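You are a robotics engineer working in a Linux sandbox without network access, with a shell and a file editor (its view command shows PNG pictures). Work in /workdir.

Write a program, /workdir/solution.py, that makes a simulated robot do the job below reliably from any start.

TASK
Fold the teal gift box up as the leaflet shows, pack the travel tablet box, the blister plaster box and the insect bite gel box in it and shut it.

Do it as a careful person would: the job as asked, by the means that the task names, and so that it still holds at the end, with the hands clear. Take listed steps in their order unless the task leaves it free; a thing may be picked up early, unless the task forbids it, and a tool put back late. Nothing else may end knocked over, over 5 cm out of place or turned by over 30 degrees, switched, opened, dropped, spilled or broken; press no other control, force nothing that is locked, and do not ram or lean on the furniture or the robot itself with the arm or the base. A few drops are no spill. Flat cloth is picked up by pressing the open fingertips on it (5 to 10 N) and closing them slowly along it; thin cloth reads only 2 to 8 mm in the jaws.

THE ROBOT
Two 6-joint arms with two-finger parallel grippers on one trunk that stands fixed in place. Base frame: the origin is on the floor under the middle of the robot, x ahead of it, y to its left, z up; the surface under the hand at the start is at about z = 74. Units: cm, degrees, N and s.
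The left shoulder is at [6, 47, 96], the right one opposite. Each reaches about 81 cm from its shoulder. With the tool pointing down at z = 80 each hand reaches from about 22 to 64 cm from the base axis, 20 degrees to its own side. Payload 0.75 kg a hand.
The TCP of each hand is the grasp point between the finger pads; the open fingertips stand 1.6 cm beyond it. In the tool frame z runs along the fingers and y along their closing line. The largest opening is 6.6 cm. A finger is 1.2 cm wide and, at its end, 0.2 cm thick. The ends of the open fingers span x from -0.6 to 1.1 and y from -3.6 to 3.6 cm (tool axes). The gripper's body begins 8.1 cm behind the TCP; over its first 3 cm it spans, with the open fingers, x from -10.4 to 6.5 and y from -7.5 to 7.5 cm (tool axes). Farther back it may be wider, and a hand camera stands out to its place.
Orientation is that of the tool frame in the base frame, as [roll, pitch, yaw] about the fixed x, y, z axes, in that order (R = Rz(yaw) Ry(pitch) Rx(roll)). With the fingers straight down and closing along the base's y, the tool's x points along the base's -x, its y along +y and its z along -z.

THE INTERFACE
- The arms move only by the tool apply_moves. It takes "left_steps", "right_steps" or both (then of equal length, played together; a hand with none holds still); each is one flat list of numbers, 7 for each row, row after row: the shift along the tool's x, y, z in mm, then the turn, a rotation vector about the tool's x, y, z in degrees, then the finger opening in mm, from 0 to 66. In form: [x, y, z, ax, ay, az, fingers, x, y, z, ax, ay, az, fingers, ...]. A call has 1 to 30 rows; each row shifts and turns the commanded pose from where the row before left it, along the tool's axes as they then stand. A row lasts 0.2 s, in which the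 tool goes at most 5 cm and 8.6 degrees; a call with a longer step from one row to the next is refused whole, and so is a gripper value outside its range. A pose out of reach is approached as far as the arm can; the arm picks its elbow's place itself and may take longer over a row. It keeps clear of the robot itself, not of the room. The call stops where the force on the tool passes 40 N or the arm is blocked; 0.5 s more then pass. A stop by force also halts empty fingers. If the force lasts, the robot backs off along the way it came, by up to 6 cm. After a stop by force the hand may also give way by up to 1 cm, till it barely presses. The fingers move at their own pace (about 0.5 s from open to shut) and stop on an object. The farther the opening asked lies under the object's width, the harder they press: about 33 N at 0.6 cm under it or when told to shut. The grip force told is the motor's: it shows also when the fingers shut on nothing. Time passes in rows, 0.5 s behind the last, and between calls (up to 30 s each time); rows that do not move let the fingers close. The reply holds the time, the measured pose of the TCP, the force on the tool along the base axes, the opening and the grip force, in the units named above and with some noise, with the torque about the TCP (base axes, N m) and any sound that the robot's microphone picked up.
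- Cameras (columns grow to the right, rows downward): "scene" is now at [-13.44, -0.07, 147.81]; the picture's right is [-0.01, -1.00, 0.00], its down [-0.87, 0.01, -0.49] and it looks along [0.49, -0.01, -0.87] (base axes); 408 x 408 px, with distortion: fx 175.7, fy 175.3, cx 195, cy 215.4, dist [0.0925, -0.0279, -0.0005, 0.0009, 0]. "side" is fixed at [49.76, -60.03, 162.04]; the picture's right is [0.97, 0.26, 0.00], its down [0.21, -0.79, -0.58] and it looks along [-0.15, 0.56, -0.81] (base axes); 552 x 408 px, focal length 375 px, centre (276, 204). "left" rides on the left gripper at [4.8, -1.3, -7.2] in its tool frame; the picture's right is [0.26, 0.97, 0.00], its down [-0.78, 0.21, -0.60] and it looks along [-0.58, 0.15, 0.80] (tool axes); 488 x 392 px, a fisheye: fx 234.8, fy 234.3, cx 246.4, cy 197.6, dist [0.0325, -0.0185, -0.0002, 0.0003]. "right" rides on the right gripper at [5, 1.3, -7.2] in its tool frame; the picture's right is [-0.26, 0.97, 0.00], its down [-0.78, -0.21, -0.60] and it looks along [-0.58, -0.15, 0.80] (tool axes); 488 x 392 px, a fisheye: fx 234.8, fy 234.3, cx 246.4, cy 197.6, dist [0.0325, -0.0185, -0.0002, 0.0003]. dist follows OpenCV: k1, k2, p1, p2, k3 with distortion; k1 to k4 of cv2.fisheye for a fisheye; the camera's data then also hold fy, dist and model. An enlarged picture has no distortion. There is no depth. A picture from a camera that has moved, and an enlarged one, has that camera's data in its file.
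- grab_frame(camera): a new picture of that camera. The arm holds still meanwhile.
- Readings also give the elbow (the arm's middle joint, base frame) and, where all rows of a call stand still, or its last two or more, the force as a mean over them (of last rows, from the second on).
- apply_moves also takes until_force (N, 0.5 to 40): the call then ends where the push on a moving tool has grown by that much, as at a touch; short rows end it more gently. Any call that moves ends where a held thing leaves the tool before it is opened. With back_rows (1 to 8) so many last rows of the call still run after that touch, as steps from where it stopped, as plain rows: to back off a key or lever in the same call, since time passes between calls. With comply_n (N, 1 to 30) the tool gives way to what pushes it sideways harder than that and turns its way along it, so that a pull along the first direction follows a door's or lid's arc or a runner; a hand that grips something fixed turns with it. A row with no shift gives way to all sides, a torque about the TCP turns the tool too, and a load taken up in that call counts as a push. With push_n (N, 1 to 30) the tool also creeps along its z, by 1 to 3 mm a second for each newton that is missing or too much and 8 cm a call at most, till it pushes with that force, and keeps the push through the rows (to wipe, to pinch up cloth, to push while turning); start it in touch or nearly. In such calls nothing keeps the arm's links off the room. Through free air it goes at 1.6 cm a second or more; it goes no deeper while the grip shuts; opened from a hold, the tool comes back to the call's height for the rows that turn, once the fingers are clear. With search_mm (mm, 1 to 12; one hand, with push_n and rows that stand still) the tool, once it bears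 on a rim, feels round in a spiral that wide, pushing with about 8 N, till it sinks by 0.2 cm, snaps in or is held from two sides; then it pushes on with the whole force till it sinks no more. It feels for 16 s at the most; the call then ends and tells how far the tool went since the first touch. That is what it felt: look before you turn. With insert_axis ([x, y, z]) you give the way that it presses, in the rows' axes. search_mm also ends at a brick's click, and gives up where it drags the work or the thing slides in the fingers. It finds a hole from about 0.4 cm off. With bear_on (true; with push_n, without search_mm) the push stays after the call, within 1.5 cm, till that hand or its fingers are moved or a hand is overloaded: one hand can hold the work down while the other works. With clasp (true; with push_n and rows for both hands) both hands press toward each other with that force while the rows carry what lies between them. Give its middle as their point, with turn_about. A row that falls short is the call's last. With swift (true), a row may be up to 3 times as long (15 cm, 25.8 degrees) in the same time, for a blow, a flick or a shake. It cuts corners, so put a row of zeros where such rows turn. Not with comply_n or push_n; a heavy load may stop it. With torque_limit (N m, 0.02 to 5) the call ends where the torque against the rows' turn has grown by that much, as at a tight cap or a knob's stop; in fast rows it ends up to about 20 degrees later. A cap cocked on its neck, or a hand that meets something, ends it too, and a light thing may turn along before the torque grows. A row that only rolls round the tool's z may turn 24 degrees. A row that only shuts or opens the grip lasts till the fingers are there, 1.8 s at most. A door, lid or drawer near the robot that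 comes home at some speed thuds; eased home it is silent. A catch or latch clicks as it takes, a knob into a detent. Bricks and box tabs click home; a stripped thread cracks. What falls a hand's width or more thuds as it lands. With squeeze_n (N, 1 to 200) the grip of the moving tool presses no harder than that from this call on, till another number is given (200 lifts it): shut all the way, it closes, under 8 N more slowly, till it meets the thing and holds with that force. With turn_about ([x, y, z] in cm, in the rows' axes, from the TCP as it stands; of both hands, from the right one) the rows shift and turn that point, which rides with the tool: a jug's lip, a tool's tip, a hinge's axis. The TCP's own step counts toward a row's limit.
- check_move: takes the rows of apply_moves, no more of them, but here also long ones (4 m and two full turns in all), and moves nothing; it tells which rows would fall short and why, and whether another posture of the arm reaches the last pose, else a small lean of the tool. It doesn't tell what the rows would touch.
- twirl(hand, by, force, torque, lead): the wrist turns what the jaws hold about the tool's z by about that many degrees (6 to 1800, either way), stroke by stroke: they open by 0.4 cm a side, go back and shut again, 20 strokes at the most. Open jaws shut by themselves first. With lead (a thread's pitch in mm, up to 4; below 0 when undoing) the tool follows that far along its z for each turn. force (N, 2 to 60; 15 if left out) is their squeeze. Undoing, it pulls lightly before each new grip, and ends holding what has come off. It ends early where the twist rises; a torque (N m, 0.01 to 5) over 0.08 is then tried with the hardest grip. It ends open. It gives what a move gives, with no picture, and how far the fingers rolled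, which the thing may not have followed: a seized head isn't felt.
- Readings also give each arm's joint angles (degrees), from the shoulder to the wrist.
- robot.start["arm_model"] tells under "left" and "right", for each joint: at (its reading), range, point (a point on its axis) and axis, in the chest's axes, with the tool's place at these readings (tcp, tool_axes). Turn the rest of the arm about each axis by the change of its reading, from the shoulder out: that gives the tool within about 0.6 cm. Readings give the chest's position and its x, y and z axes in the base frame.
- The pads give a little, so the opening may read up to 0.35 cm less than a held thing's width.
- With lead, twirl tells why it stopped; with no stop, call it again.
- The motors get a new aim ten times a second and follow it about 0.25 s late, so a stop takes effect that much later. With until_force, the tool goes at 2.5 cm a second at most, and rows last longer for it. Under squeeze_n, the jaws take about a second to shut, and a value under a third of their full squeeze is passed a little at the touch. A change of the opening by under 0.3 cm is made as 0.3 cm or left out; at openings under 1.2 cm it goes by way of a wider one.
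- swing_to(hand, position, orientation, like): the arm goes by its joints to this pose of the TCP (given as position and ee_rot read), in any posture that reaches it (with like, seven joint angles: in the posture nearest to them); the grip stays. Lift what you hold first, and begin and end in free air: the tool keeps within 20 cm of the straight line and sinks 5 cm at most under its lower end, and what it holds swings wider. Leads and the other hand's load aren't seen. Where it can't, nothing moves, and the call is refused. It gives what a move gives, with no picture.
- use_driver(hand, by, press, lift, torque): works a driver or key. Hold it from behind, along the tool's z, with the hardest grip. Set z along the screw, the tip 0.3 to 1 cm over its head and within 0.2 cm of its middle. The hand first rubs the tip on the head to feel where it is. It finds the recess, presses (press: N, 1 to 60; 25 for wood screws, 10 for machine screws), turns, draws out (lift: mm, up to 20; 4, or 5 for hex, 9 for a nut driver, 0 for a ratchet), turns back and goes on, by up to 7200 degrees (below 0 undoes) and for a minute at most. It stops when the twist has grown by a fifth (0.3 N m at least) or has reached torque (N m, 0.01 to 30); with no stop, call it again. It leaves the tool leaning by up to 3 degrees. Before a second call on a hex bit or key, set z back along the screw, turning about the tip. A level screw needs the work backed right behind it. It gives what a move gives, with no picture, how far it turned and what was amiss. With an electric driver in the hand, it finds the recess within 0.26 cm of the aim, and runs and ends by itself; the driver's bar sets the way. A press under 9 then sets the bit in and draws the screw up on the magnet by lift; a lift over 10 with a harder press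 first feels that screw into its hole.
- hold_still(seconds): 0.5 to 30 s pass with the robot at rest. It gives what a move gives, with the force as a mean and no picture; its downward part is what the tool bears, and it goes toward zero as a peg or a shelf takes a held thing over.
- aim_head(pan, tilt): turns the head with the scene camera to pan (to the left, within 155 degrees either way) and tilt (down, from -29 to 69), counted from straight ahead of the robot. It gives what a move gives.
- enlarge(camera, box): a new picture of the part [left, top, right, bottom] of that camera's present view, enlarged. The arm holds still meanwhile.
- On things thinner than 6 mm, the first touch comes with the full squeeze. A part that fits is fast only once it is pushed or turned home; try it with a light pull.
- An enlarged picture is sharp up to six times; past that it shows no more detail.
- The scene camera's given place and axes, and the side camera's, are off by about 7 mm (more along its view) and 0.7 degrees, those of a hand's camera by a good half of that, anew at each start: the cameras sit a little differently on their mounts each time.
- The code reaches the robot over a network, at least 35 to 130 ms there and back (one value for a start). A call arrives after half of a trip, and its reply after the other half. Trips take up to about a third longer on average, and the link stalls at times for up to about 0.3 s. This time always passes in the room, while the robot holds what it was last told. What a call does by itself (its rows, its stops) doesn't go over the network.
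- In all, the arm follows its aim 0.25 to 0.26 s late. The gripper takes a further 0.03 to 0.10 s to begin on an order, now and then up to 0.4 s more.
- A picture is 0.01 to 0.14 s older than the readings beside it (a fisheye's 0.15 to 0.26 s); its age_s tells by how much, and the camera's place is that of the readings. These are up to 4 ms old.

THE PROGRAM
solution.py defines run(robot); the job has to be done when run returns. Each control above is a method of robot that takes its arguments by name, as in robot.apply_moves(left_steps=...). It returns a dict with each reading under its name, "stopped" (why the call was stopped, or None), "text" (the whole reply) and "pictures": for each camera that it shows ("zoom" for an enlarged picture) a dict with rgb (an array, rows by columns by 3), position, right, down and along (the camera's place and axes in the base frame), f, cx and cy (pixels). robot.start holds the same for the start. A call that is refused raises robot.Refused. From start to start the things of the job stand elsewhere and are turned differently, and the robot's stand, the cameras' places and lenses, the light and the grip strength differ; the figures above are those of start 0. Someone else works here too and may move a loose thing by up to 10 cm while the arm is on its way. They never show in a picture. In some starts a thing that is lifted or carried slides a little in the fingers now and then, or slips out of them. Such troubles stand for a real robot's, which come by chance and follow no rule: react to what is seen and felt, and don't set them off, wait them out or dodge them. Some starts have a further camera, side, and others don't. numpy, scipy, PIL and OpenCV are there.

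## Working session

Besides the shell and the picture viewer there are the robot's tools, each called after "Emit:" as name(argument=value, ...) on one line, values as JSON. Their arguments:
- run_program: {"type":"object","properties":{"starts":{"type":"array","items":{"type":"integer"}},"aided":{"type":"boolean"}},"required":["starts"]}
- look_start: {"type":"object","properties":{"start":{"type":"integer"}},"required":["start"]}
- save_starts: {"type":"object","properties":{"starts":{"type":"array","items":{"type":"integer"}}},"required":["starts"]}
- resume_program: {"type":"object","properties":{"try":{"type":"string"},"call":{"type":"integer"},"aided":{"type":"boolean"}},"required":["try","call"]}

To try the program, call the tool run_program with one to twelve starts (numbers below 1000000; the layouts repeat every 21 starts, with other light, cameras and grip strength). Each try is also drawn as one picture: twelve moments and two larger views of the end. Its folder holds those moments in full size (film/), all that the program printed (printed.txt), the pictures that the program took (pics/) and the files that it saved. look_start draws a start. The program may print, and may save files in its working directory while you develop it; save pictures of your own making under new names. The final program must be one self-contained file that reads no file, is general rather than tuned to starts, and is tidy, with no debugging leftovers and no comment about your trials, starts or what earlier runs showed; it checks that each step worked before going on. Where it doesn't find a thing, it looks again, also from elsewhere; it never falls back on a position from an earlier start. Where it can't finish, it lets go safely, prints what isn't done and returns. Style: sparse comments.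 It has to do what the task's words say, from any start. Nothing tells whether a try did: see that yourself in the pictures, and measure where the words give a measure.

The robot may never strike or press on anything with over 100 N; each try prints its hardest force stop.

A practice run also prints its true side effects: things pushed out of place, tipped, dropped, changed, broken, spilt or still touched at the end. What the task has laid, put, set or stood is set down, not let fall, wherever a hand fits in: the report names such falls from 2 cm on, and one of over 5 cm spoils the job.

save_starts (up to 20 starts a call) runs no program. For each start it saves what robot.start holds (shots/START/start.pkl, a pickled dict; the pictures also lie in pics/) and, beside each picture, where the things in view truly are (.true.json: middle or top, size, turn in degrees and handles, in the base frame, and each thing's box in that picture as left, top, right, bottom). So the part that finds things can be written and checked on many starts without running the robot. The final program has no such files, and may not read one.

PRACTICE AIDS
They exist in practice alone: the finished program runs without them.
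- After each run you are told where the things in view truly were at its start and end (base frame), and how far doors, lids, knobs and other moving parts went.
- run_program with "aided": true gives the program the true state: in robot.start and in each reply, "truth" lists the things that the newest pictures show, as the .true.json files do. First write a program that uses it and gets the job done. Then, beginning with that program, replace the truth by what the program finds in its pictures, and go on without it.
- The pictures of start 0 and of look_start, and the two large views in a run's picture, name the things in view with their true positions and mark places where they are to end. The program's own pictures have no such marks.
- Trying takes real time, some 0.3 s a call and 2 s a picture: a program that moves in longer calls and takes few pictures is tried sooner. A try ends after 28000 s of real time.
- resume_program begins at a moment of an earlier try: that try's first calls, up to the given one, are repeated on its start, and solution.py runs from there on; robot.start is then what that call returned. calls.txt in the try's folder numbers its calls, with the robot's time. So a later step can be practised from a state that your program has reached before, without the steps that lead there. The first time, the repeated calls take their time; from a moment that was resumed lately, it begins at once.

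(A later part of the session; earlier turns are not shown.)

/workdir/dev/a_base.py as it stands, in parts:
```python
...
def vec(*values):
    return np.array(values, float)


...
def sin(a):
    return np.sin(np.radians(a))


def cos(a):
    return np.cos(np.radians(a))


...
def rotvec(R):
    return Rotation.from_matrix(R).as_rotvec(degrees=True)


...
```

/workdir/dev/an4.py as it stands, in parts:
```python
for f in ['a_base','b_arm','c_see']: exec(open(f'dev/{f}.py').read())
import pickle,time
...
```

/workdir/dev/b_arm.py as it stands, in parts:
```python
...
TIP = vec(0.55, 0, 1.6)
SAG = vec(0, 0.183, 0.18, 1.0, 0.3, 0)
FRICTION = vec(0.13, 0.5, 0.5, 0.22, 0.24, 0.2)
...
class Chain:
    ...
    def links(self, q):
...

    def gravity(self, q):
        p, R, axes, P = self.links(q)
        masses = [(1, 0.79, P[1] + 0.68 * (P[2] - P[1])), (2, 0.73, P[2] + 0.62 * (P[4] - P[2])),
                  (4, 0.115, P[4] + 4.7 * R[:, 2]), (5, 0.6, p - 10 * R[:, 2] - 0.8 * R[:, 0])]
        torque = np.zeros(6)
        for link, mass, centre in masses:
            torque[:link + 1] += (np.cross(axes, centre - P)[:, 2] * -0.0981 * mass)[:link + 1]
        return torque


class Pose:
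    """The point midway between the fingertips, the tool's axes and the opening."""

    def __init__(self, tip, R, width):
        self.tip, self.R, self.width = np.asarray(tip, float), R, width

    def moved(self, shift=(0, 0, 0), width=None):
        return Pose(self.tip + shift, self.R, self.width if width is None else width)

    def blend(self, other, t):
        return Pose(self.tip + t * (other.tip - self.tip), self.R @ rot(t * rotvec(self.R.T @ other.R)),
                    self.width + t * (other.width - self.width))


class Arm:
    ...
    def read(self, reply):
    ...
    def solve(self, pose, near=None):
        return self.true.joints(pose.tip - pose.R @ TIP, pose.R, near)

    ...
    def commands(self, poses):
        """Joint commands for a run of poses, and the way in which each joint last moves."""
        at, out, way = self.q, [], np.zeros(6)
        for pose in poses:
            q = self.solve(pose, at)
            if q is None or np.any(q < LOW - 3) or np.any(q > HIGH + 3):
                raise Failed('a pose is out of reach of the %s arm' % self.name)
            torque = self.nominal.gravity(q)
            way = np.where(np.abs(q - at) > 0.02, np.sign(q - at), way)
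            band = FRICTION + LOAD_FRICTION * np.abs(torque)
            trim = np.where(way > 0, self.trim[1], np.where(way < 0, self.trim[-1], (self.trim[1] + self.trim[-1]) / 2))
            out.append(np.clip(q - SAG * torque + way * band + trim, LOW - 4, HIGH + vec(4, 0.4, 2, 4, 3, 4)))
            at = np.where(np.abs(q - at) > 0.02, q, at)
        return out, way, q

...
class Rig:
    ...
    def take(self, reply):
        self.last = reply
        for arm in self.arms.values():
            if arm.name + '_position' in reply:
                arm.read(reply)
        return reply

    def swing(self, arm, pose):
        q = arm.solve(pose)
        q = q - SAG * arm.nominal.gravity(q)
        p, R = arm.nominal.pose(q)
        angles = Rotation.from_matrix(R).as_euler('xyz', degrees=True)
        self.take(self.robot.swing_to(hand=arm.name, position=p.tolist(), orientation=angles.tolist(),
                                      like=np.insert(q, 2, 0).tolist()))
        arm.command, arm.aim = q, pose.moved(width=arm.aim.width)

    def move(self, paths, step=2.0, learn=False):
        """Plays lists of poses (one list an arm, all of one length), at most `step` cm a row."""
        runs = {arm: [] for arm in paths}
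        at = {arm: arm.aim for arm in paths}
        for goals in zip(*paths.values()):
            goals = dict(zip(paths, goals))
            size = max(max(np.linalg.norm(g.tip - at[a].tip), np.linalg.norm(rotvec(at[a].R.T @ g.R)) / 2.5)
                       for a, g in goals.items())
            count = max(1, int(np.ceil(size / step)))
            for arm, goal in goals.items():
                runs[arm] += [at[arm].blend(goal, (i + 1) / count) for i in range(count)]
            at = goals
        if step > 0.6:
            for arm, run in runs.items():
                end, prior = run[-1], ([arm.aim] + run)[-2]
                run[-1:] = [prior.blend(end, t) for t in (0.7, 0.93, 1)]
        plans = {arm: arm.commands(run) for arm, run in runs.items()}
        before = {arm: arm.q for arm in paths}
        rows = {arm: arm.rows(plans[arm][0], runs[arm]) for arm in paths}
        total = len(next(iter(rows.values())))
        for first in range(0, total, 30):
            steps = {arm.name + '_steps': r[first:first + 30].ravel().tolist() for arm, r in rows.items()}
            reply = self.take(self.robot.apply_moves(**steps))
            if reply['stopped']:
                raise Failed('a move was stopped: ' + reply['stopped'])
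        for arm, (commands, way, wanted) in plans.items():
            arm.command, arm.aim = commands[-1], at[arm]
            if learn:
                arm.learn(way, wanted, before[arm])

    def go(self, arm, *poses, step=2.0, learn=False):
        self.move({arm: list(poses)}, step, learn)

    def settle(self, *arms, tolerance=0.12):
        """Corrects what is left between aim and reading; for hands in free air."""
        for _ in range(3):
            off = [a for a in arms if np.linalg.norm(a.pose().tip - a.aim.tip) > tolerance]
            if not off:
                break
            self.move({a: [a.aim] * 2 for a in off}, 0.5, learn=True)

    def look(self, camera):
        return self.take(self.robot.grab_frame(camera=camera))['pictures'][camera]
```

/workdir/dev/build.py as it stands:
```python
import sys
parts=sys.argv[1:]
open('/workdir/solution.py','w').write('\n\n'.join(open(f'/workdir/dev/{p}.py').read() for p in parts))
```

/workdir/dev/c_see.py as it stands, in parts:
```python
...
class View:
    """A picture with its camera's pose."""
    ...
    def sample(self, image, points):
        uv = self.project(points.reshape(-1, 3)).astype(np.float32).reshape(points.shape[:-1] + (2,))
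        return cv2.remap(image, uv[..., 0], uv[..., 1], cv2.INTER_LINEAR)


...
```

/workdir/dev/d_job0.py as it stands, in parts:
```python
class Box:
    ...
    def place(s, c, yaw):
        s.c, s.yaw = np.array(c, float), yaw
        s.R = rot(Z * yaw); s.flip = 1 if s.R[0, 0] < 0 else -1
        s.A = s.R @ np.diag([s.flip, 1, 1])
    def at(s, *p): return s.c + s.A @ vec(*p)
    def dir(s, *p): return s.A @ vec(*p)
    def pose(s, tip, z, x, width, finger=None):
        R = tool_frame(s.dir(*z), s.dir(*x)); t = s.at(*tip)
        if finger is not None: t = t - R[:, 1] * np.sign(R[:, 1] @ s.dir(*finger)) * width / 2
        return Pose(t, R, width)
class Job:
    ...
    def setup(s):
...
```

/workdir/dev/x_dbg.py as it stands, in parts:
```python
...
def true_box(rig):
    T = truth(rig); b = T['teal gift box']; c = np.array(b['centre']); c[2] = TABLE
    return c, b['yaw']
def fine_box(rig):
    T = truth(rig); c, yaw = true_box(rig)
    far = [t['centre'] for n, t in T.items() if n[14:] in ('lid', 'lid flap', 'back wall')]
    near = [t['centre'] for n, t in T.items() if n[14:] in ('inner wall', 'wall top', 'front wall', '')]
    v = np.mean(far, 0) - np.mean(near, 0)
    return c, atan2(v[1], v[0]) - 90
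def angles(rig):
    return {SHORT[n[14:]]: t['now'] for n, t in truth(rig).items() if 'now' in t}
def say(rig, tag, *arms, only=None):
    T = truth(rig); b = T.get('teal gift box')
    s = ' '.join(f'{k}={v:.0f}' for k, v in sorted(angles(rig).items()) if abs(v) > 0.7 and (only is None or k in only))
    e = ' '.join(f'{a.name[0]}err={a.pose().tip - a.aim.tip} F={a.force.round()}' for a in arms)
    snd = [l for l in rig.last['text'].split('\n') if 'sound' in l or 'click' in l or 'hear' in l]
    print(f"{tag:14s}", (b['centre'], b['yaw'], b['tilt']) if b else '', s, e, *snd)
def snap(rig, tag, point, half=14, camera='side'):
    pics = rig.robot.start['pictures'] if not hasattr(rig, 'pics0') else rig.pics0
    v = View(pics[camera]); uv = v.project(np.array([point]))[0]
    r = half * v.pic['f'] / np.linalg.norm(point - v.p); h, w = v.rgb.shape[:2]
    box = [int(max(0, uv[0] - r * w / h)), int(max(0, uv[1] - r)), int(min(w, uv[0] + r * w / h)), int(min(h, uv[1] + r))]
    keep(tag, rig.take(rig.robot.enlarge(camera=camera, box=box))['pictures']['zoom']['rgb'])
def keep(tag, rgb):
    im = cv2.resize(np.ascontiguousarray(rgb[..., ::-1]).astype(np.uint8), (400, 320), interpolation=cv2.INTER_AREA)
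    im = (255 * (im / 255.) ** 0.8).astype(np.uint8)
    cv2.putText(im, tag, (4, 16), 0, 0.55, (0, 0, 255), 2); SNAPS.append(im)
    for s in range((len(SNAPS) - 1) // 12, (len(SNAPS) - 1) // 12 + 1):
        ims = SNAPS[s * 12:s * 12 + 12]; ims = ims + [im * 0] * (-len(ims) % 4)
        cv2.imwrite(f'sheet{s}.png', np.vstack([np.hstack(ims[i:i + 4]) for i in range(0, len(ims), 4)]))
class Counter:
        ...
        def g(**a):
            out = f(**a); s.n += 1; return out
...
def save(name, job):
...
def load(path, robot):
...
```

Emit:
resume_program(try="007_start16", call=28, aided=true)

```text
start 16: the program ran to its end; ended at 204 s after 69 calls; force stops 0; side effects: travel box is still touched; picture: runs/008_start16/film.png
truly, at the start (base frame, cm): teal gift box middle [45.5, -2.2, 74.1], turned -179.0 degrees; travel tablet box middle [44.4, 32.6, 74.9], turned -141.0 degrees; teal gift box inside top [45.5, -2.3, 74.3], turned -179.0 degrees; blister plaster box middle [69.4, 16.2, 74.8], turned -66.0 degrees; insect bite gel box middle [60.0, -39.3, 75.0], turned -90.0 degrees; teal gift box inner wall middle [45.2, 13.3, 74.1], turned to 0.0 degrees (shut 90.0, open 0.0); teal gift box wall top middle [45.3, 10.6, 74.1], turned to -0.0 degrees (shut 90.0, open 0.0); teal gift box right front ear middle [34.3, 7.9, 74.1], turned to -0.0 degrees (shut 90.0, open 0.0); teal gift box front wall middle [45.3, 7.9, 74.1], turned to -0.0 degrees (shut 90.0, open 0.0); teal gift box right side middle [34.4, -2.4, 74.1], turned to -0.0 degrees (shut 90.0, open 0.0); teal gift box left front ear middle [56.4, 8.3, 74.1], turned to -0.0 degrees (shut 90.0, open 0.0); teal gift box left side middle [56.6, -2.0, 74.1], turned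 to 0.0 degrees (shut 90.0, open 0.0); teal gift box right back ear middle [34.6, -12.4, 74.1], turned to 0.0 degrees (shut 90.0, open 0.0); teal gift box back wall middle [45.7, -12.2, 74.1], turned to -0.0 degrees (shut 90.0, open 0.0); teal gift box right lid wing middle [35.8, -22.3, 74.1], turned to 0.0 degrees (shut 90.0, open 0.0); teal gift box left back ear middle [56.7, -12.0, 74.1], turned to 0.0 degrees (shut 90.0, open 0.0)
truly, at the end (base frame, cm): teal gift box middle [47.2, -2.4, 74.1], turned -180.0 degrees; travel tablet box middle [44.4, 32.6, 74.9], turned -141.0 degrees; teal gift box inside top [47.2, -2.6, 74.3], turned -180.0 degrees; blister plaster box middle [69.4, 16.2, 74.8], turned -66.0 degrees; insect bite gel box middle [60.0, -39.3, 75.0], turned -90.0 degrees; teal gift box front wall middle [47.1, 7.7, 74.2], turned to 0.0 degrees (shut 90.0, open 0.0); teal gift box right back ear middle [36.2, -12.5, 74.2], turned to 0.0 degrees (shut 90.0, open 0.0); teal gift box wall top middle [47.1, 10.4, 74.2], turned to -0.0 degrees (shut 90.0, open 0.0); teal gift box right side middle [36.1, -2.5, 74.2], turned to 0.0 degrees (shut 90.0, open 0.0); teal gift box inner wall middle [47.0, 13.1, 74.2], turned to -0.0 degrees (shut 90.0, open 0.0); teal gift box right front ear middle [36.0, 7.7, 74.2], turned to 0.0 degrees (shut 90.0, open 0.0); teal gift box back wall middle [47.2, -12.5, 74.1], turned to -0.0 degrees (shut 90.0, open 0.0); teal gift box left front ear middle [58.1, 7.9, 74.2], turned to 0.0 degrees (shut 90.0, open 0.0); teal gift box left side middle [58.2, -2.3, 74.2], turned to 0.0 degrees (shut 90.0, open 0.0); teal gift box right lid wing middle [37.3, -22.4, 74.2], turned to 0.0 degrees (shut 90.0, open 0.0);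 teal gift box lid middle [47.3, -22.0, 74.1], turned to 0.0 degrees (shut 90.0, open 0.0)
truly, parts that move: teal gift box inner wall turns from 90 (shut) to 0 (open) degrees: 0 at the start, 0 to 0 on the way, -0 at the end; teal gift box wall top turns from 90 (shut) to 0 (open) degrees: -0 at the start, -0 to -0 on the way, -0 at the end; teal gift box right front ear turns from 90 (shut) to 0 (open) degrees: -0 at the start, -0 to -0 on the way, 0 at the end; teal gift box front wall turns from 90 (shut) to 0 (open) degrees: -0 at the start, -0 to -0 on the way, 0 at the end; teal gift box right side turns from 90 (shut) to 0 (open) degrees: -0 at the start, -0 to -0 on the way, 0 at the end; teal gift box left front ear turns from 90 (shut) to 0 (open) degrees: -0 at the start, -0 to -0 on the way, 0 at the end; teal gift box left side turns from 90 (shut) to 0 (open) degrees: 0 at the start, 0 to 0 on the way, 0 at the end; teal gift box right back ear turns from 90 (shut) to 0 (open) degrees: 0 at the start, 0 to 0 on the way, 0 at the end
 47. 42.]
left (0, 1, -1.1) (0, -1, 0) 6.6 [ 0.33 -0.45  0.49] [-8.9  7.7 11.8] [  44.   47.   90.   68.   32. -103.]
left (0, 1, -1.1) (1, 0, 0) 0 [ 0.15 -0.31  0.33] [-9.2  9.2 11.8] [ 43.  47.  90.  68.  33. -15.]
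left (0, 0, -1) (0, -1, 0) 0 [ 0.32 -0.3   0.27] [-9.7 14.4 10.6] [ 54.  61.  47.  -4.  72. -33.]
right (0, -0.3, -1) (1, 0, 0) 0 [0.15 0.32 0.32] [-9.4 -9.5 14.4] [44. 45. 81. 19. 44. 34.]
right (0, -1, -1.1) (0, 1, 0) 6.6 [0.35 0.49 0.52] [-11.4  -9.7  16. ] [  37.   44.   96.   75.   36. -113.]
right (0, -1, -1.1) (1, 0, 0) 0 [0.33 0.38 0.35] [-11.1  -8.6  15.9] [ 36.  45.  96.  75.  37. -24.]
right (0, 0, -1) (0, 1, 0) 0 [0.15 0.17 0.29] [-3.8 -6.9 16.6] [ 49.  52.  66.   1.  63. -38.]
hold           ([47.1, -2.4, 74.2], -180.0, 0)  lerr=[ 0.24 -0.25  0.92] F=[-10.   9.  11.]
over           ([47.1, -2.4, 74.1], -180.0, 0)  rerr=[-0.08  0.09  0.09] F=[-1. -2.  5.]
CHECKPOINT held call 75
down           ([47.1, -2.4, 74.1], -180.0, 0)  rerr=[-0.07  0.07 -0.04] F=[ -6. -10.   5.]
in 13.8        ([47.1, -2.4, 74.1], -180.0, 0)  rerr=[-0.14 -0.02 -0.06] F=[ -6. -12.   4.]
in 13.3        ([47.1, -2.4, 74.1], -180.0, 0)  rerr=[-0.2   0.   -0.13] F=[ -8. -12.   4.]
in 12.9        ([47.1, -2.4, 74.1], -180.0, 0)  rerr=[-0.14 -0.04 -0.12] F=[ -7. -12.   4.]
in 12.5        ([47.1, -2.4, 74.1], -180.0, 0)  rerr=[-0.19 -0.08 -0.12] F=[ -7. -12.   4.]
arc 10         ([47.1, -2.4, 74.1], -180.0, 0)  rerr=[-0.03  0.07  0.  ] F=[ 2.  5. -9.]
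arc 20         ([47.1, -2.4, 74.1], -180.0, 0)  rerr=[-0.2  -0.01 -0.09] F=[-2. -0. -9.]
arc 35         ([47.1, -2.4, 74.1], -180.0, 0)  rerr=[-0.18  0.02 -0.11] F=[ 0. -0. -9.]
arc 50         ([47.1, -2.4, 74.1], -180.0, 0)  rerr=[-0.19  0.01 -0.07] F=[-1. -0. -8.]
arc 70         ([47.1, -2.4, 74.1], -180.0, 0)  rerr=[-0.19 -0.07 -0.2 ] F=[ -7. -12.   3.]
arc 90         ([47.1, -2.4, 74.1], -180.0, 0)  rerr=[-0.17  0.06 -0.15] F=[ -8. -13.   3.]
arc 90         ([47.1, -2.4, 74.1], -180.0, 0)  rerr=[-0.24  0.   -0.12] F=[ -8. -13.   2.]
back           ([47.1, -2.4, 74.1], -180.0, 0)  rerr=[-0.09  0.03 -0.06] F=[2. 3. 5.]
arc 115        ([47.1, -2.4, 74.1], -180.0, 0)  rerr=[-0.26 -0.17 -0.13] F=[ -9. -12.   2.]
back           ([47.1, -2.4, 74.1], -180.0, 0)  rerr=[-0.01  0.04 -0.02] F=[2. 3. 4.]
arc 140        ([47.1, -2.4, 74.1], -180.0, 0)  rerr=[-0.17 -0.02 -0.14] F=[-10. -11.   4.]
back           ([47.1, -2.4, 74.1], -180.0, 0)  rerr=[ 0.01 -0.03 -0.09] F=[2. 4. 3.]
wait           ([47.2, -2.4, 74.1], -180.0, 0)
```

View /workdir/runs/008_start16/sheet0.png

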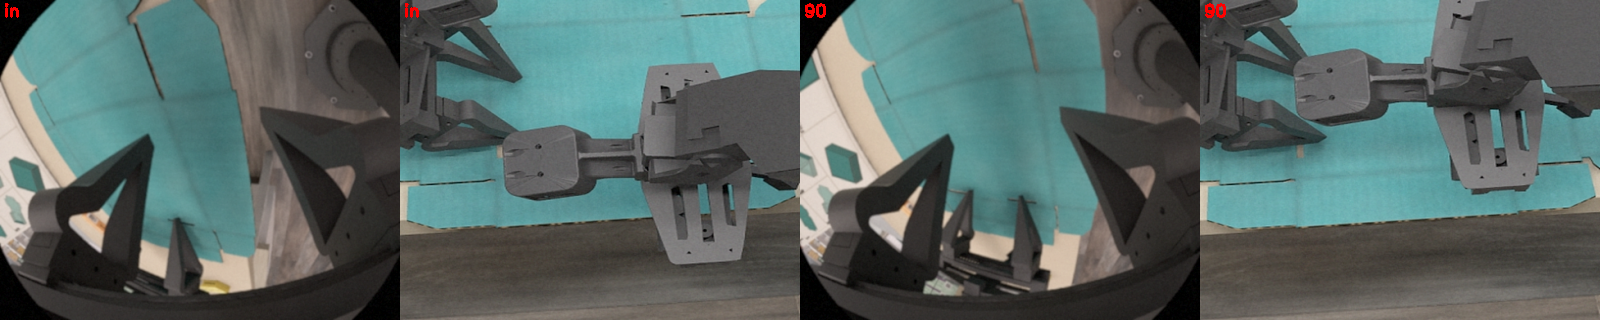

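```bash
cd /workdir; sed -n '74,77p' runs/008_start16/calls.txt; cat > dev/an5.py <<'E'
for f in ['a_base','b_arm','c_see']: exec(open(f'dev/{f}.py').read())
import pickle,json,glob
ims=[]
for i in range(21):
    s=pickle.load(open(f'shots/{i}/start.pkl','rb'))
    x,y=np.meshgrid(np.arange(95,10,-0.4),np.arange(70,-70,-0.4),indexing='ij')
    v=View(s['pictures']['scene']); im=v.sample(s['pictures']['scene']['rgb'],np.stack([x,y,x*0+74],-1))[...,::-1].copy()
    for xx in range(20,90,10): cv2.line(im,(0,int((95-xx)/0.4)),(350,int((95-xx)/0.4)),(0,0,255) if xx in(30,70) else (120,120,120),1)
    for sg in (1,-1): cv2.circle(im,(int((70-47*sg)/0.4),int(89/0.4)),int(59/0.4),(255,0,0),1)
    cv2.putText(im,str(i),(5,20),0,0.7,(0,0,255),2); ims.append(im)
ims+=[im*0]*3
cv2.imwrite('v/a.png',np.vstack([np.hstack(ims[r*4:r*4+4]) for r in range(6)]))
E
python3 dev/an5.py
```

```text
74 161.0 s apply_moves
75 161.9 s apply_moves
76 163.5 s apply_moves
77 164.9 s apply_moves
```

View /workdir/v/a.png

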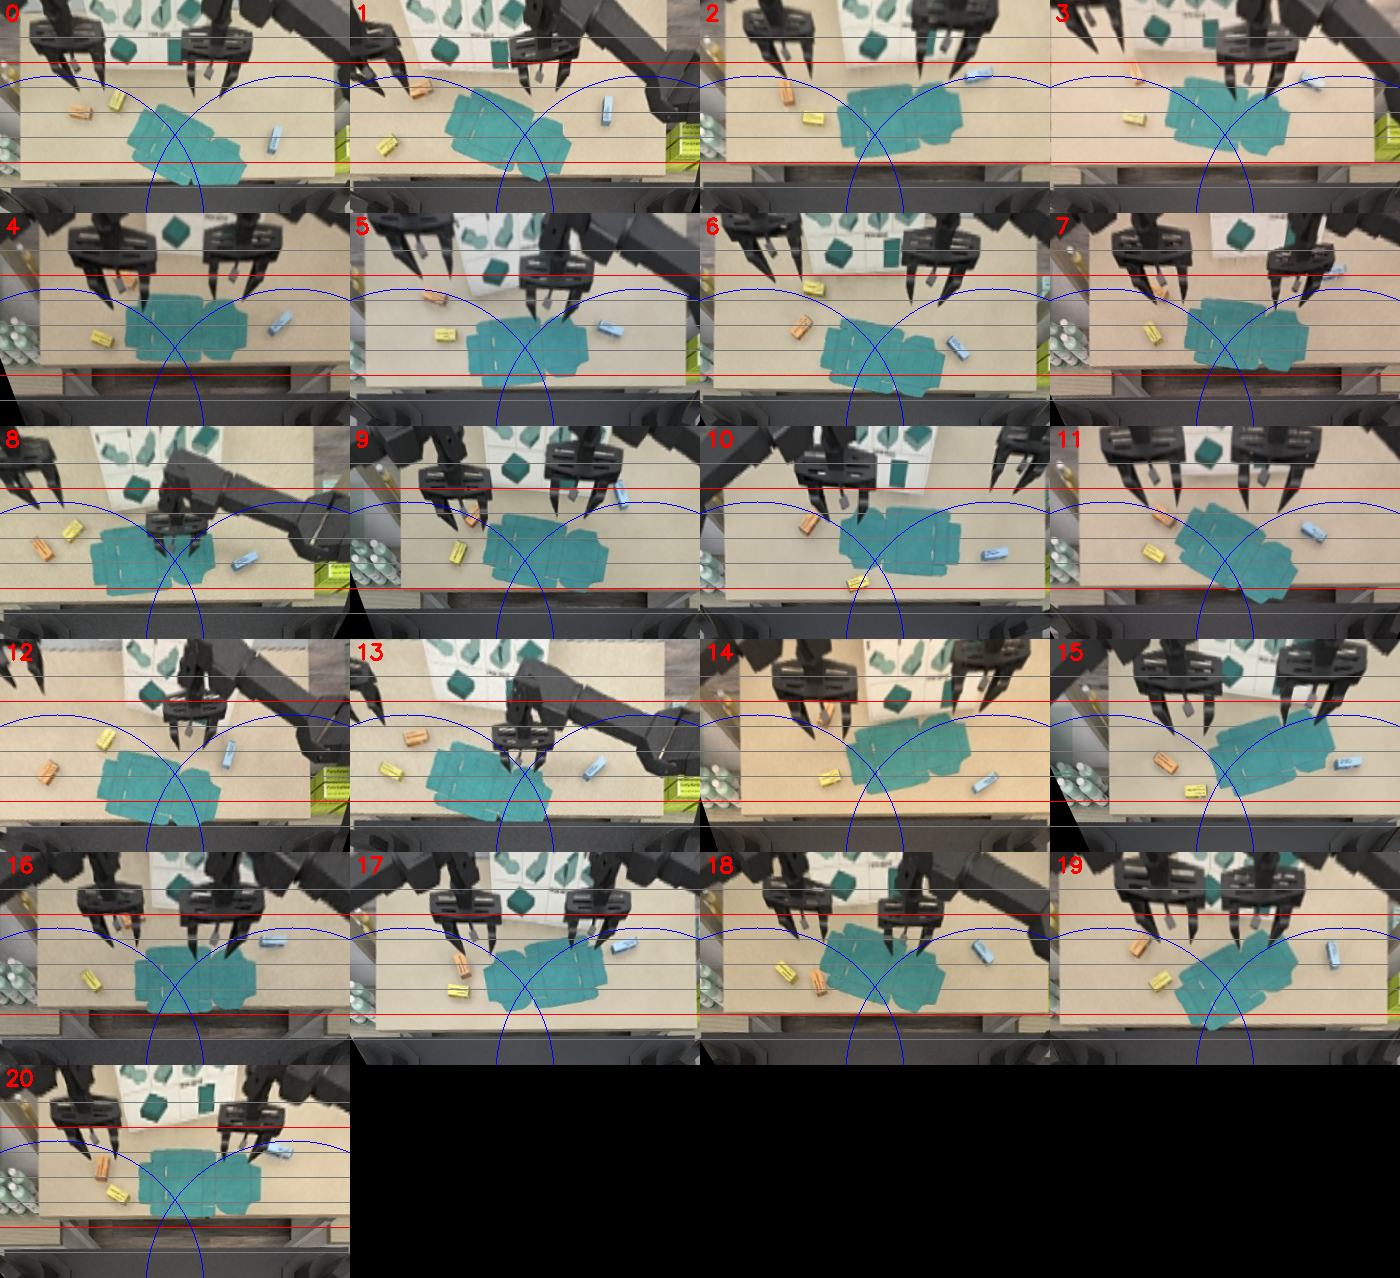

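```bash
cd /workdir
cat > dev/e2.py <<'E'
def run(robot):
    job = load('008_start16/held', robot)
    rig, box, F, B = job.rig, job.box, job.front, job.back
    rig.go(F, F.aim.moved([2, 0, 0]), step=0.4); box.place(*fine_box(rig)); say(rig, 'drag', F)
    lift = lambda u, h, t=22: box.pose((u, 6, h), (-sin(t), 0, -cos(t)), (0, 1, 0), 6.6, (1, 0, 0))
    rig.go(B, lift(14.5, 1.2)); rig.settle(B); say(rig, 'over', B)
    rig.go(B, lift(14.5, -0.2), step=0.3); say(rig, 'down', B)
    for u in (13.8, 13.3, 12.9, 12.5):
        rig.go(B, lift(u, -0.2), step=0.2); say(rig, f'in {u}', B)
    keep('in', rig.look(B.name)['rgb']); snap(rig, 'in', box.at(8, 0, 0), camera='scene')
    for a in (10, 20, 35, 50, 70, 90):
        rig.go(B, lift(8.65 + 3.8 * cos(a), 3.8 * sin(a)), step=0.4); say(rig, f'arc {a}', B)
    keep('90', rig.look(B.name)['rgb']); snap(rig, '90', box.at(8, 0, 0), camera='scene')
    for a in (90, 115, 140):
        rig.go(B, *[lift(8.65 + 3.8 * cos(b), 3.8 * sin(b)) for b in range(a - 60, a + 1, 20)], step=0.6); say(rig, f'arc {a}', B)
        rig.go(B, *[lift(8.65 + 3.8 * cos(b), 3.8 * sin(b)) for b in range(a, 20, -20)], step=1); say(rig, f'back', B)
    rig.take(robot.hold_still(seconds=10)); say(rig, 'wait')
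E
python3 dev/build.py a_base b_arm c_see x_dbg d_job0 e2
```

```text
(no output)
```

Emit:
resume_program(try="008_start16", call=75, aided=true)

```text
start 16: the program ran to its end; ended at 210 s after 27 calls; force stops 0; side effects: travel box is still touched; picture: runs/009_start16/film.png
truly, at the start (base frame, cm): teal gift box middle [45.5, -2.2, 74.1], turned -179.0 degrees; travel tablet box middle [44.4, 32.6, 74.9], turned -141.0 degrees; teal gift box inside top [45.5, -2.3, 74.3], turned -179.0 degrees; blister plaster box middle [69.4, 16.2, 74.8], turned -66.0 degrees; insect bite gel box middle [60.0, -39.3, 75.0], turned -90.0 degrees; teal gift box inner wall middle [45.2, 13.3, 74.1], turned to 0.0 degrees (shut 90.0, open 0.0); teal gift box wall top middle [45.3, 10.6, 74.1], turned to -0.0 degrees (shut 90.0, open 0.0); teal gift box right front ear middle [34.3, 7.9, 74.1], turned to -0.0 degrees (shut 90.0, open 0.0); teal gift box front wall middle [45.3, 7.9, 74.1], turned to -0.0 degrees (shut 90.0, open 0.0); teal gift box right side middle [34.4, -2.4, 74.1], turned to -0.0 degrees (shut 90.0, open 0.0); teal gift box left front ear middle [56.4, 8.3, 74.1], turned to -0.0 degrees (shut 90.0, open 0.0); teal gift box left side middle [56.6, -2.0, 74.1], turned to 0.0 degrees (shut 90.0, open 0.0); teal gift box right back ear middle [34.6, -12.4, 74.1], turned to 0.0 degrees (shut 90.0, open 0.0); teal gift box back wall middle [45.7, -12.2, 74.1], turned to -0.0 degrees (shut 90.0, open 0.0); teal gift box right lid wing middle [35.8, -22.3, 74.1], turned to 0.0 degrees (shut 90.0, open 0.0); teal gift box left back ear middle [56.7, -12.0, 74.1], turned to 0.0 degrees (shut 90.0, open 0.0)
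truly, at the end (base frame, cm): teal gift box middle [47.7, -2.4, 74.1], turned -178.0 degrees; travel tablet box middle [44.4, 32.6, 74.9], turned -141.0 degrees; teal gift box inside top [47.7, -2.6, 74.3], turned -178.0 degrees; blister plaster box middle [69.4, 16.2, 74.8], turned -66.0 degrees; insect bite gel box middle [60.0, -39.3, 75.0], turned -90.0 degrees; teal gift box front wall middle [47.3, 7.7, 74.2], turned to 0.3 degrees (shut 90.0, open 0.0); teal gift box right back ear middle [37.0, -12.8, 74.2], turned to 0.0 degrees (shut 90.0, open 0.0); teal gift box wall top middle [47.2, 10.4, 74.2], turned to 0.0 degrees (shut 90.0, open 0.0); teal gift box right side middle [36.6, -2.8, 74.2], turned to 0.8 degrees (shut 90.0, open 0.0); teal gift box inner wall middle [47.1, 13.1, 74.2], turned to -0.0 degrees (shut 90.0, open 0.0); teal gift box right front ear middle [36.3, 7.5, 74.2], turned to 0.0 degrees (shut 90.0, open 0.0); teal gift box left front ear middle [58.4, 8.2, 74.2], turned to 0.3 degrees (shut 90.0, open 0.0); teal gift box back wall middle [48.1, -12.5, 74.1], turned to -0.0 degrees (shut 90.0, open 0.0); teal gift box left side middle [58.8, -2.0, 74.2], turned to 0.0 degrees (shut 90.0, open 0.0); teal gift box right lid wing middle [38.4, -22.7, 74.2], turned to 0.0 degrees (shut 90.0, open 0.0); teal gift box lid middle [48.4, -22.0, 74.1], turned to 0.0 degrees (shut 90.0, open 0.0)
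truly, parts that move: teal gift box inner wall turns from 90 (shut) to 0 (open) degrees: 0 at the start, 0 to 0 on the way, -0 at the end; teal gift box wall top turns from 90 (shut) to 0 (open) degrees: -0 at the start, -0 to -0 on the way, 0 at the end; teal gift box right front ear turns from 90 (shut) to 0 (open) degrees: -0 at the start, -0 to -0 on the way, 0 at the end; teal gift box front wall turns from 90 (shut) to 0 (open) degrees: -0 at the start, -0 to 0.3 on the way, 0.3 at the end; teal gift box right side turns from 90 (shut) to 0 (open) degrees: -0 at the start, -0 to 4.4 on the way, 0.8 at the end; teal gift box left front ear turns from 90 (shut) to 0 (open) degrees: -0 at the start, -0 to 0.3 on the way, 0.3 at the end; teal gift box left side turns from 90 (shut) to 0 (open) degrees: 0 at the start, 0 to 0 on the way, 0 at the end; teal gift box right back ear turns from 90 (shut) to 0 (open) degrees: 0 at the start, 0 to 0 on the way, 0 at the end
drag           ([47.3, -2.5, 74.1], -180.0, 0)  lerr=[ 0.37 -0.39  0.93] F=[-12.   8.   8.]
over           ([47.3, -2.5, 74.1], -180.0, 0)  rerr=[-0.25 -0.01 -0.1 ] F=[-1.  0. -8.]
down           ([47.3, -2.5, 74.1], -180.0, 0)  rerr=[-0.06  0.16  0.09] F=[-1. -2.  5.]
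in 13.8        ([47.3, -2.5, 74.1], -180.0, 0)  rerr=[-0.19 -0.05 -0.1 ] F=[ -7. -11.   3.]
in 13.3        ([47.3, -2.5, 74.1], -180.0, 0)  rerr=[-0.21 -0.01 -0.04] F=[ -9. -11.   3.]
in 12.9        ([47.3, -2.5, 74.1], -180.0, 0)  rerr=[-0.24 -0.04 -0.06] F=[ -8. -12.   4.]
in 12.5        ([47.4, -2.5, 74.1], -179.0, 0)  rerr=[-0.41 -0.07 -0.24] F=[-10. -12.   4.]
arc 10         ([47.5, -2.4, 74.2], -178.0, 0) RS=4 rerr=[-0.4  -0.08 -0.53] F=[ -2.  -0. -10.]
arc 20         ([47.7, -2.4, 74.1], -178.0, 0) RS=1 rerr=[-0.11  0.05 -0.19] F=[ 0.  1. -9.]
arc 35         ([47.7, -2.4, 74.1], -178.0, 0) RS=1 rerr=[-0.23 -0.1  -0.11] F=[-2.  0. -8.]
arc 50         ([47.7, -2.4, 74.1], -178.0, 0) RS=1 rerr=[-0.14 -0.06 -0.09] F=[ 0.  2. -9.]
arc 70         ([47.7, -2.4, 74.1], -178.0, 0) RS=1 rerr=[-0.26 -0.   -0.12] F=[ -8. -12.   2.]
arc 90         ([47.7, -2.4, 74.1], -178.0, 0) RS=1 rerr=[-0.27 -0.07 -0.08] F=[ -9. -12.   3.]
arc 90         ([47.7, -2.4, 74.1], -178.0, 0) RS=1 rerr=[-0.16 -0.02 -0.12] F=[ -9. -12.   3.]
back           ([47.7, -2.4, 74.1], -178.0, 0) RS=1 rerr=[-0.03  0.11 -0.  ] F=[1. 2. 5.]
arc 115        ([47.7, -2.4, 74.1], -178.0, 0) RS=1 rerr=[-0.22 -0.13 -0.13] F=[-10. -12.   3.]
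back           ([47.7, -2.4, 74.1], -178.0, 0) RS=1 rerr=[-0.15  0.03 -0.04] F=[1. 2. 5.]
arc 140        ([47.7, -2.4, 74.1], -178.0, 0) RS=1 rerr=[-0.28 -0.03 -0.14] F=[-10. -12.   4.]
back           ([47.7, -2.4, 74.1], -178.0, 0) RS=1 rerr=[-0.03 -0.   -0.09] F=[3. 3. 5.]
wait           ([47.7, -2.4, 74.1], -178.0, 0) RS=1
```

```bash
cd /workdir; python3 - <<'E'
s=open('dev/b_arm.py').read()
s=s.replace('''    """The point midway between the fingertips, the tool's axes and the opening."""

    def __init__(self, tip, R, width):
        self.tip, self.R, self.width = np.asarray(tip, float), R, width

    def moved(self, shift=(0, 0, 0), width=None):
        return Pose(self.tip + shift, self.R, self.width if width is None else width)
''','''    """The point midway between the fingertips, the tool's axes, the opening and the force to press with."""

    def __init__(self, tip, R, width, force=(0, 0, 0)):
        self.tip, self.R, self.width, self.force = np.asarray(tip, float), R, width, np.asarray(force, float)

    def moved(self, shift=(0, 0, 0), width=None, force=None):
        return Pose(self.tip + shift, self.R, self.width if width is None else width,
                    self.force if force is None else force)
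''')
s=s.replace("self.width + t * (other.width - self.width))","self.width + t * (other.width - self.width), self.force + t * (other.force - self.force))")
s=s.replace("SAG = vec(0, 0.183, 0.18, 1.0, 0.3, 0)","SAG = vec(0.2, 0.183, 0.18, 0.7, 0.4, 0.7)")
s=s.replace('''    def gravity(self, q):
        p, R, axes, P = self.links(q)
''','''    def load(self, q, force=(0, 0, 0)):
        """Joint torques (N m) from the arm's weight and from pressing with that force."""
        p, R, axes, P = self.links(q)
''')
s=s.replace("        torque = np.zeros(6)\n","        torque = np.cross(axes, p + R @ TIP - P) @ np.asarray(force) * -0.01\n")
s=s.replace("torque = self.nominal.gravity(q)","torque = self.nominal.load(q, pose.force)").replace("arm.nominal.gravity(q)","arm.nominal.load(q)")
s=s.replace("np.linalg.norm(rotvec(at[a].R.T @ g.R)) / 2.5)","np.linalg.norm(rotvec(at[a].R.T @ g.R)) / 2.5,\n                           np.linalg.norm(g.force - at[a].force) / 10)")
open('dev/b_arm.py','w').write(s)
E
cat > dev/e2.py <<'E'
def run(robot):
    job = Job(Counter(robot)); job.setup(); save('cal', job)
    rig, box, F, B = job.rig, job.box, job.front, job.back
    hold = lambda h: box.pose((0, -5.5, h), (0, sin(45), -cos(45)), (0, -1, 0), 6.6)
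    rig.go(F, hold(8), hold(1.5)); rig.settle(F); rig.go(F, hold(0.45), step=0.4); q0 = F.solve(F.aim); print(F.q - q0)
    for f in (5, 10, 15):
        rig.go(F, hold(0.45).moved(force=-f * Z), step=0.3); say(rig, f'hold {f}', F); print(F.q - q0, F.nominal.load(F.q, -f * Z) - F.nominal.load(F.q))
    rig.go(F, F.aim.moved([2, 0, 0]), step=0.4); box.place(*fine_box(rig)); say(rig, 'drag', F)
    lift = lambda u, h, t=22: box.pose((u, 6, h), (-sin(t), 0, -cos(t)), (0, 1, 0), 6.6, (1, 0, 0))
    rig.go(B, lift(14.5, 14), lift(14.5, 1.2)); rig.settle(B); say(rig, 'over', B)
    save('held', job)
    press = -4 * Z
    rig.go(B, lift(14.5, 0), lift(14.5, 0).moved(force=press), step=0.3); say(rig, 'down', B)
    for u in (13.8, 13.3, 12.9, 12.5):
        rig.go(B, lift(u, 0).moved(force=press), step=0.2); say(rig, f'in {u}', B)
    keep('in', rig.look(B.name)['rgb']); snap(rig, 'in', box.at(8, 0, 0), camera='scene')
    for a in (10, 20, 35, 50, 70, 90):
        rig.go(B, lift(8.65 + 3.8 * cos(a), 3.8 * sin(a)), step=0.4); say(rig, f'arc {a}', B)
    keep('90', rig.look(B.name)['rgb']); snap(rig, '90', box.at(8, 0, 0), camera='scene')
    if angles(rig)['RS'] < 30: return
    for a in (90, 115, 140):
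        rig.go(B, *[lift(8.65 + 3.8 * cos(b), 3.8 * sin(b)) for b in range(a - 60, a + 1, 20)], step=0.6); say(rig, f'arc {a}', B)
        rig.go(B, *[lift(8.65 + 3.8 * cos(b), 3.8 * sin(b)) for b in range(a, 20, -20)], step=1); say(rig, f'back', B)
    rig.take(robot.hold_still(seconds=10)); say(rig, 'wait')
E
python3 dev/build.py a_base b_arm c_see x_dbg d_job0 e2
```

```text
(no output)
```

Emit:
run_program(starts=[2], aided=true)

```text
start 2: the program ran to its end; ended at 87 s after 56 calls; force stops 0; side effects: travel box is still touched; picture: runs/010_start2/film.png
truly, at the start (base frame, cm): teal gift box middle [46.1, -2.9, 74.1], turned -172.0 degrees; travel tablet box middle [46.4, 24.7, 74.9], turned -97.0 degrees; teal gift box inside top [46.1, -3.1, 74.3], turned -172.0 degrees; blister plaster box middle [56.5, 35.1, 74.8], turned 12.0 degrees; insect bite gel box middle [62.9, -39.7, 75.0], turned 103.0 degrees; teal gift box inner wall middle [43.9, 12.4, 74.1], turned to 0.0 degrees (shut 90.0, open 0.0); teal gift box wall top middle [44.3, 9.8, 74.1], turned to -0.0 degrees (shut 90.0, open 0.0); teal gift box front wall middle [44.7, 7.1, 74.1], turned to -0.0 degrees (shut 90.0, open 0.0); teal gift box right front ear middle [33.7, 5.7, 74.1], turned to -0.0 degrees (shut 90.0, open 0.0); teal gift box left front ear middle [55.6, 8.8, 74.1], turned to -0.0 degrees (shut 90.0, open 0.0); teal gift box right back ear middle [36.5, -14.4, 74.1], turned to 0.0 degrees (shut 90.0, open 0.0); teal gift box right side middle [35.1, -4.4, 74.1], turned to 0.0 degrees (shut 90.0, open 0.0); teal gift box right lid wing middle [38.9, -24.0, 74.1], turned to 0.0 degrees (shut 90.0, open 0.0); teal gift box back wall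 middle [47.4, -12.9, 74.1], turned to -0.0 degrees (shut 90.0, open 0.0); teal gift box left side middle [57.0, -1.4, 74.1], turned to 0.0 degrees (shut 90.0, open 0.0); teal gift box lid middle [48.8, -22.4, 74.1], turned to 0.0 degrees (shut 90.0, open 0.0)
truly, at the end (base frame, cm): teal gift box middle [47.4, -3.4, 74.1], turned -172.0 degrees; travel tablet box middle [46.4, 24.7, 74.9], turned -97.0 degrees; teal gift box inside top [47.4, -3.5, 74.3], turned -172.0 degrees; blister plaster box middle [56.5, 35.1, 74.8], turned 12.0 degrees; insect bite gel box middle [62.9, -39.7, 75.0], turned 103.0 degrees; teal gift box front wall middle [46.0, 6.6, 74.2], turned to 0.0 degrees (shut 90.0, open 0.0); teal gift box wall top middle [45.6, 9.3, 74.2], turned to -0.0 degrees (shut 90.0, open 0.0); teal gift box right back ear middle [37.9, -14.9, 74.2], turned to 0.0 degrees (shut 90.0, open 0.0); teal gift box inner wall middle [45.2, 12.0, 74.2], turned to -0.0 degrees (shut 90.0, open 0.0); teal gift box right side middle [36.4, -5.0, 74.2], turned to 1.2 degrees (shut 90.0, open 0.0); teal gift box back wall middle [48.8, -13.3, 74.1], turned to -0.0 degrees (shut 90.0, open 0.0); teal gift box left front ear middle [56.9, 8.3, 74.2], turned to 0.0 degrees (shut 90.0, open 0.0); teal gift box right front ear middle [35.0, 5.2, 74.2], turned to 0.0 degrees (shut 90.0, open 0.0); teal gift box left side middle [58.4, -1.8, 74.2], turned to 0.0 degrees (shut 90.0, open 0.0); teal gift box right lid wing middle [40.3, -24.5, 74.2], turned to 0.0 degrees (shut 90.0, open 0.0); teal gift box lid middle [50.2, -22.8, 74.1], turned to 0.0 degrees (shut 90.0, open 0.0)
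truly, parts that move: teal gift box inner wall turns from 90 (shut) to 0 (open) degrees: 0 at the start, 0 to 0 on the way, -0 at the end; teal gift box wall top turns from 90 (shut) to 0 (open) degrees: -0 at the start, -0 to -0 on the way, -0 at the end; teal gift box front wall turns from 90 (shut) to 0 (open) degrees: -0 at the start, -0 to -0 on the way, 0 at the end; teal gift box right front ear turns from 90 (shut) to 0 (open) degrees: -0 at the start, -0 to -0 on the way, 0 at the end; teal gift box left front ear turns from 90 (shut) to 0 (open) degrees: -0 at the start, -0 to -0 on the way, 0 at the end; teal gift box right back ear turns from 90 (shut) to 0 (open) degrees: 0 at the start, 0 to 0 on the way, 0 at the end; teal gift box right side turns from 90 (shut) to 0 (open) degrees: 0 at the start, 0 to 1.2 on the way, 1.2 at the end; teal gift box right lid wing turns from 90 (shut) to 0 (open) degrees: 0 at the start, 0 to 0 on the way, 0 at the end
0.14, -0.23,  0.07,  0.34,  0.06]), -1: array([-0.11,  0.06, -0.23,  0.04,  0.23, -0.19])}
right [0.15 0.21 0.11] [35. 32. 73. 13. 67. 31.] True
right [ 0.11 -0.02  0.05] [ 52.  30.  88. -15.  53.  -1.] True
right [-0.09 -0.01 -0.03] [ 32.  38.  81.  40.  48. -94.] True
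right [-0.03 -0.06 -0.04] [ 38.  35.  90.  49.  25. -34.] True
right [-0.12  0.01 -0.04] [46. 35. 86. 17. 36. 82.] True
right [-0.04  0.01  0.03] [ 37.  40.  66.  12.  72. 124.] True
[-0.97  0.03 -0.85  3.44  0.66 -0.73 -0.07 -0.17 -0.08 -0.02  0.07 -0.02 -0.02  0.    0.34  0.   -0.04 -0.01 -0.2   0.36] [0.09 0.08 0.03 0.09 0.23 0.12] {1: array([-0.03, -0.01, -0.06,  0.11,  0.31,  0.04]), -1: array([-0.03,  0.04, -0.04,  0.13,  0.06, -0.23])}
CHECKPOINT cal call 28
[ 0.02 -0.08 -0.06  0.17 -0.05 -0.2 ]
hold 5         ([46.1, -3.0, 74.1], -172.0, 0)  lerr=[ 0.09 -0.05  0.07] F=[-1. -1.  9.]
[-0.06  0.02 -0.01  0.72  0.   -0.65] [ 0.   -2.93 -1.6   0.37  0.21  0.  ]
hold 10        ([46.1, -3.0, 74.2], -172.0, 0)  lerr=[ 0.05 -0.07  0.12] F=[ 5. -4.  1.]
[-0.   -0.04 -0.16 -0.13  0.1   0.06] [ 0.   -5.85 -3.2   0.74  0.4   0.  ]
hold 15        ([46.1, -3.0, 74.1], -172.0, 0)  lerr=[ 0.05 -0.06  0.09] F=[ 4. -3. 12.]
[ 0.06 -0.07 -0.11 -0.23 -0.09  0.1 ] [ 0.   -8.77 -4.8   1.11  0.59  0.  ]
drag           ([47.0, -3.4, 74.1], -173.0, 0)  lerr=[-0.84 -0.45  0.08] F=[-14.   8.  16.]
over           ([47.0, -3.4, 74.1], -173.0, 0)  rerr=[-0.14 -0.25 -0.19] F=[ 0.  1. -2.]
CHECKPOINT held call 41
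down           ([47.0, -3.4, 74.1], -173.0, 0)  rerr=[-0.07  0.06  0.03] F=[-3. -3. 10.]
in 13.8        ([47.1, -3.4, 74.1], -173.0, 0)  rerr=[-0.67  0.01  0.02] F=[-10. -11.   6.]
in 13.3        ([47.1, -3.4, 74.1], -173.0, 0)  rerr=[-0.82  0.07  0.01] F=[-16. -14.  15.]
in 12.9        ([47.1, -3.4, 74.1], -173.0, 0)  rerr=[-0.94  0.09 -0.02] F=[-14. -10.  13.]
in 12.5        ([47.1, -3.4, 74.1], -173.0, 0)  rerr=[-0.82  0.08 -0.02] F=[-13. -11.  11.]
arc 10         ([47.4, -3.4, 74.1], -172.0, 0) RS=1 rerr=[-0.32 -0.12 -0.3 ] F=[-1. -0. -7.]
arc 20         ([47.4, -3.4, 74.1], -172.0, 0) RS=1 rerr=[-0.11 -0.2  -0.22] F=[-0. -2. -7.]
arc 35         ([47.4, -3.4, 74.1], -172.0, 0) RS=1 rerr=[-0.04 -0.06 -0.1 ] F=[-1. -1. -8.]
arc 50         ([47.4, -3.4, 74.1], -172.0, 0) RS=1 rerr=[-0.19 -0.1  -0.02] F=[-2. -1. -8.]
arc 70         ([47.4, -3.4, 74.1], -172.0, 0) RS=1 rerr=[-0.12 -0.21 -0.14] F=[ -7. -11.   2.]
arc 90         ([47.4, -3.4, 74.1], -172.0, 0) RS=1 rerr=[-0.12 -0.09 -0.05] F=[ -9. -11.   2.]
```

```bash
cd /workdir; cat > dev/e2.py <<'E'
def run(robot):
    job = load('010_start2/held', robot)
    rig, box, F, B = job.rig, job.box, job.front, job.back
    def where():
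        p = B.pose(); c, yaw = true_box(rig); t = p.tip + p.R[:, 1] * np.sign(p.R[:, 1] @ box.dir(1, 0, 0)) * p.width / 2
        return box.A.T @ (t - c)
    for t in (22, 45):
        lift = lambda u, h, fu=0, fz=0: box.pose((u, 6, h), (-sin(t), 0, -cos(t)), (0, 1, 0), 6.6, (1, 0, 0)).moved(force=box.dir(-fu, 0, -fz))
        rig.go(B, lift(14.2, 2), lift(14.2, 1)); rig.settle(B)
        rig.go(B, lift(14.2, 0), lift(14.2, 0, 0, 1), step=0.3); print('down', where(), B.force)
        for u, f in ((13.4, 2), (13.2, 4), (13.0, 6), (12.8, 8), (12.6, 10)):
            rig.go(B, lift(u, 0, f, 1), step=0.2); say(rig, f'in {u} {where()}', B)
            if where()[0] < 12.9: break
        keep('in', rig.look(B.name)['rgb'])
        for a in (4, 8, 14, 22, 35):
            rig.go(B, lift(8.65 + 4 * cos(a), 4 * sin(a), f, 0), step=0.2); say(rig, f'arc {a} {where()}', B)
        keep('35', rig.look(B.name)['rgb'])
        if angles(rig)['RS'] > 15: break
        rig.go(B, lift(13, 4))
    if angles(rig)['RS'] < 15: return
    t = 22
    for a in (60, 90, 115, 140):
        rig.go(B, *[lift(8.65 + 3.8 * cos(b), 3.8 * sin(b)) for b in range(max(30, a - 60), a + 1, 5)], step=0.6); say(rig, f'arc {a} {where()}', B)
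        rig.go(B, *[lift(8.65 + 3.8 * cos(b), 3.8 * sin(b)) for b in range(a, 20, -10)], step=1); say(rig, f'back {where()}', B)
    rig.take(robot.hold_still(seconds=10)); say(rig, 'wait')
E
python3 dev/build.py a_base b_arm c_see x_dbg d_job0 e2
```

```text
(no output)
```

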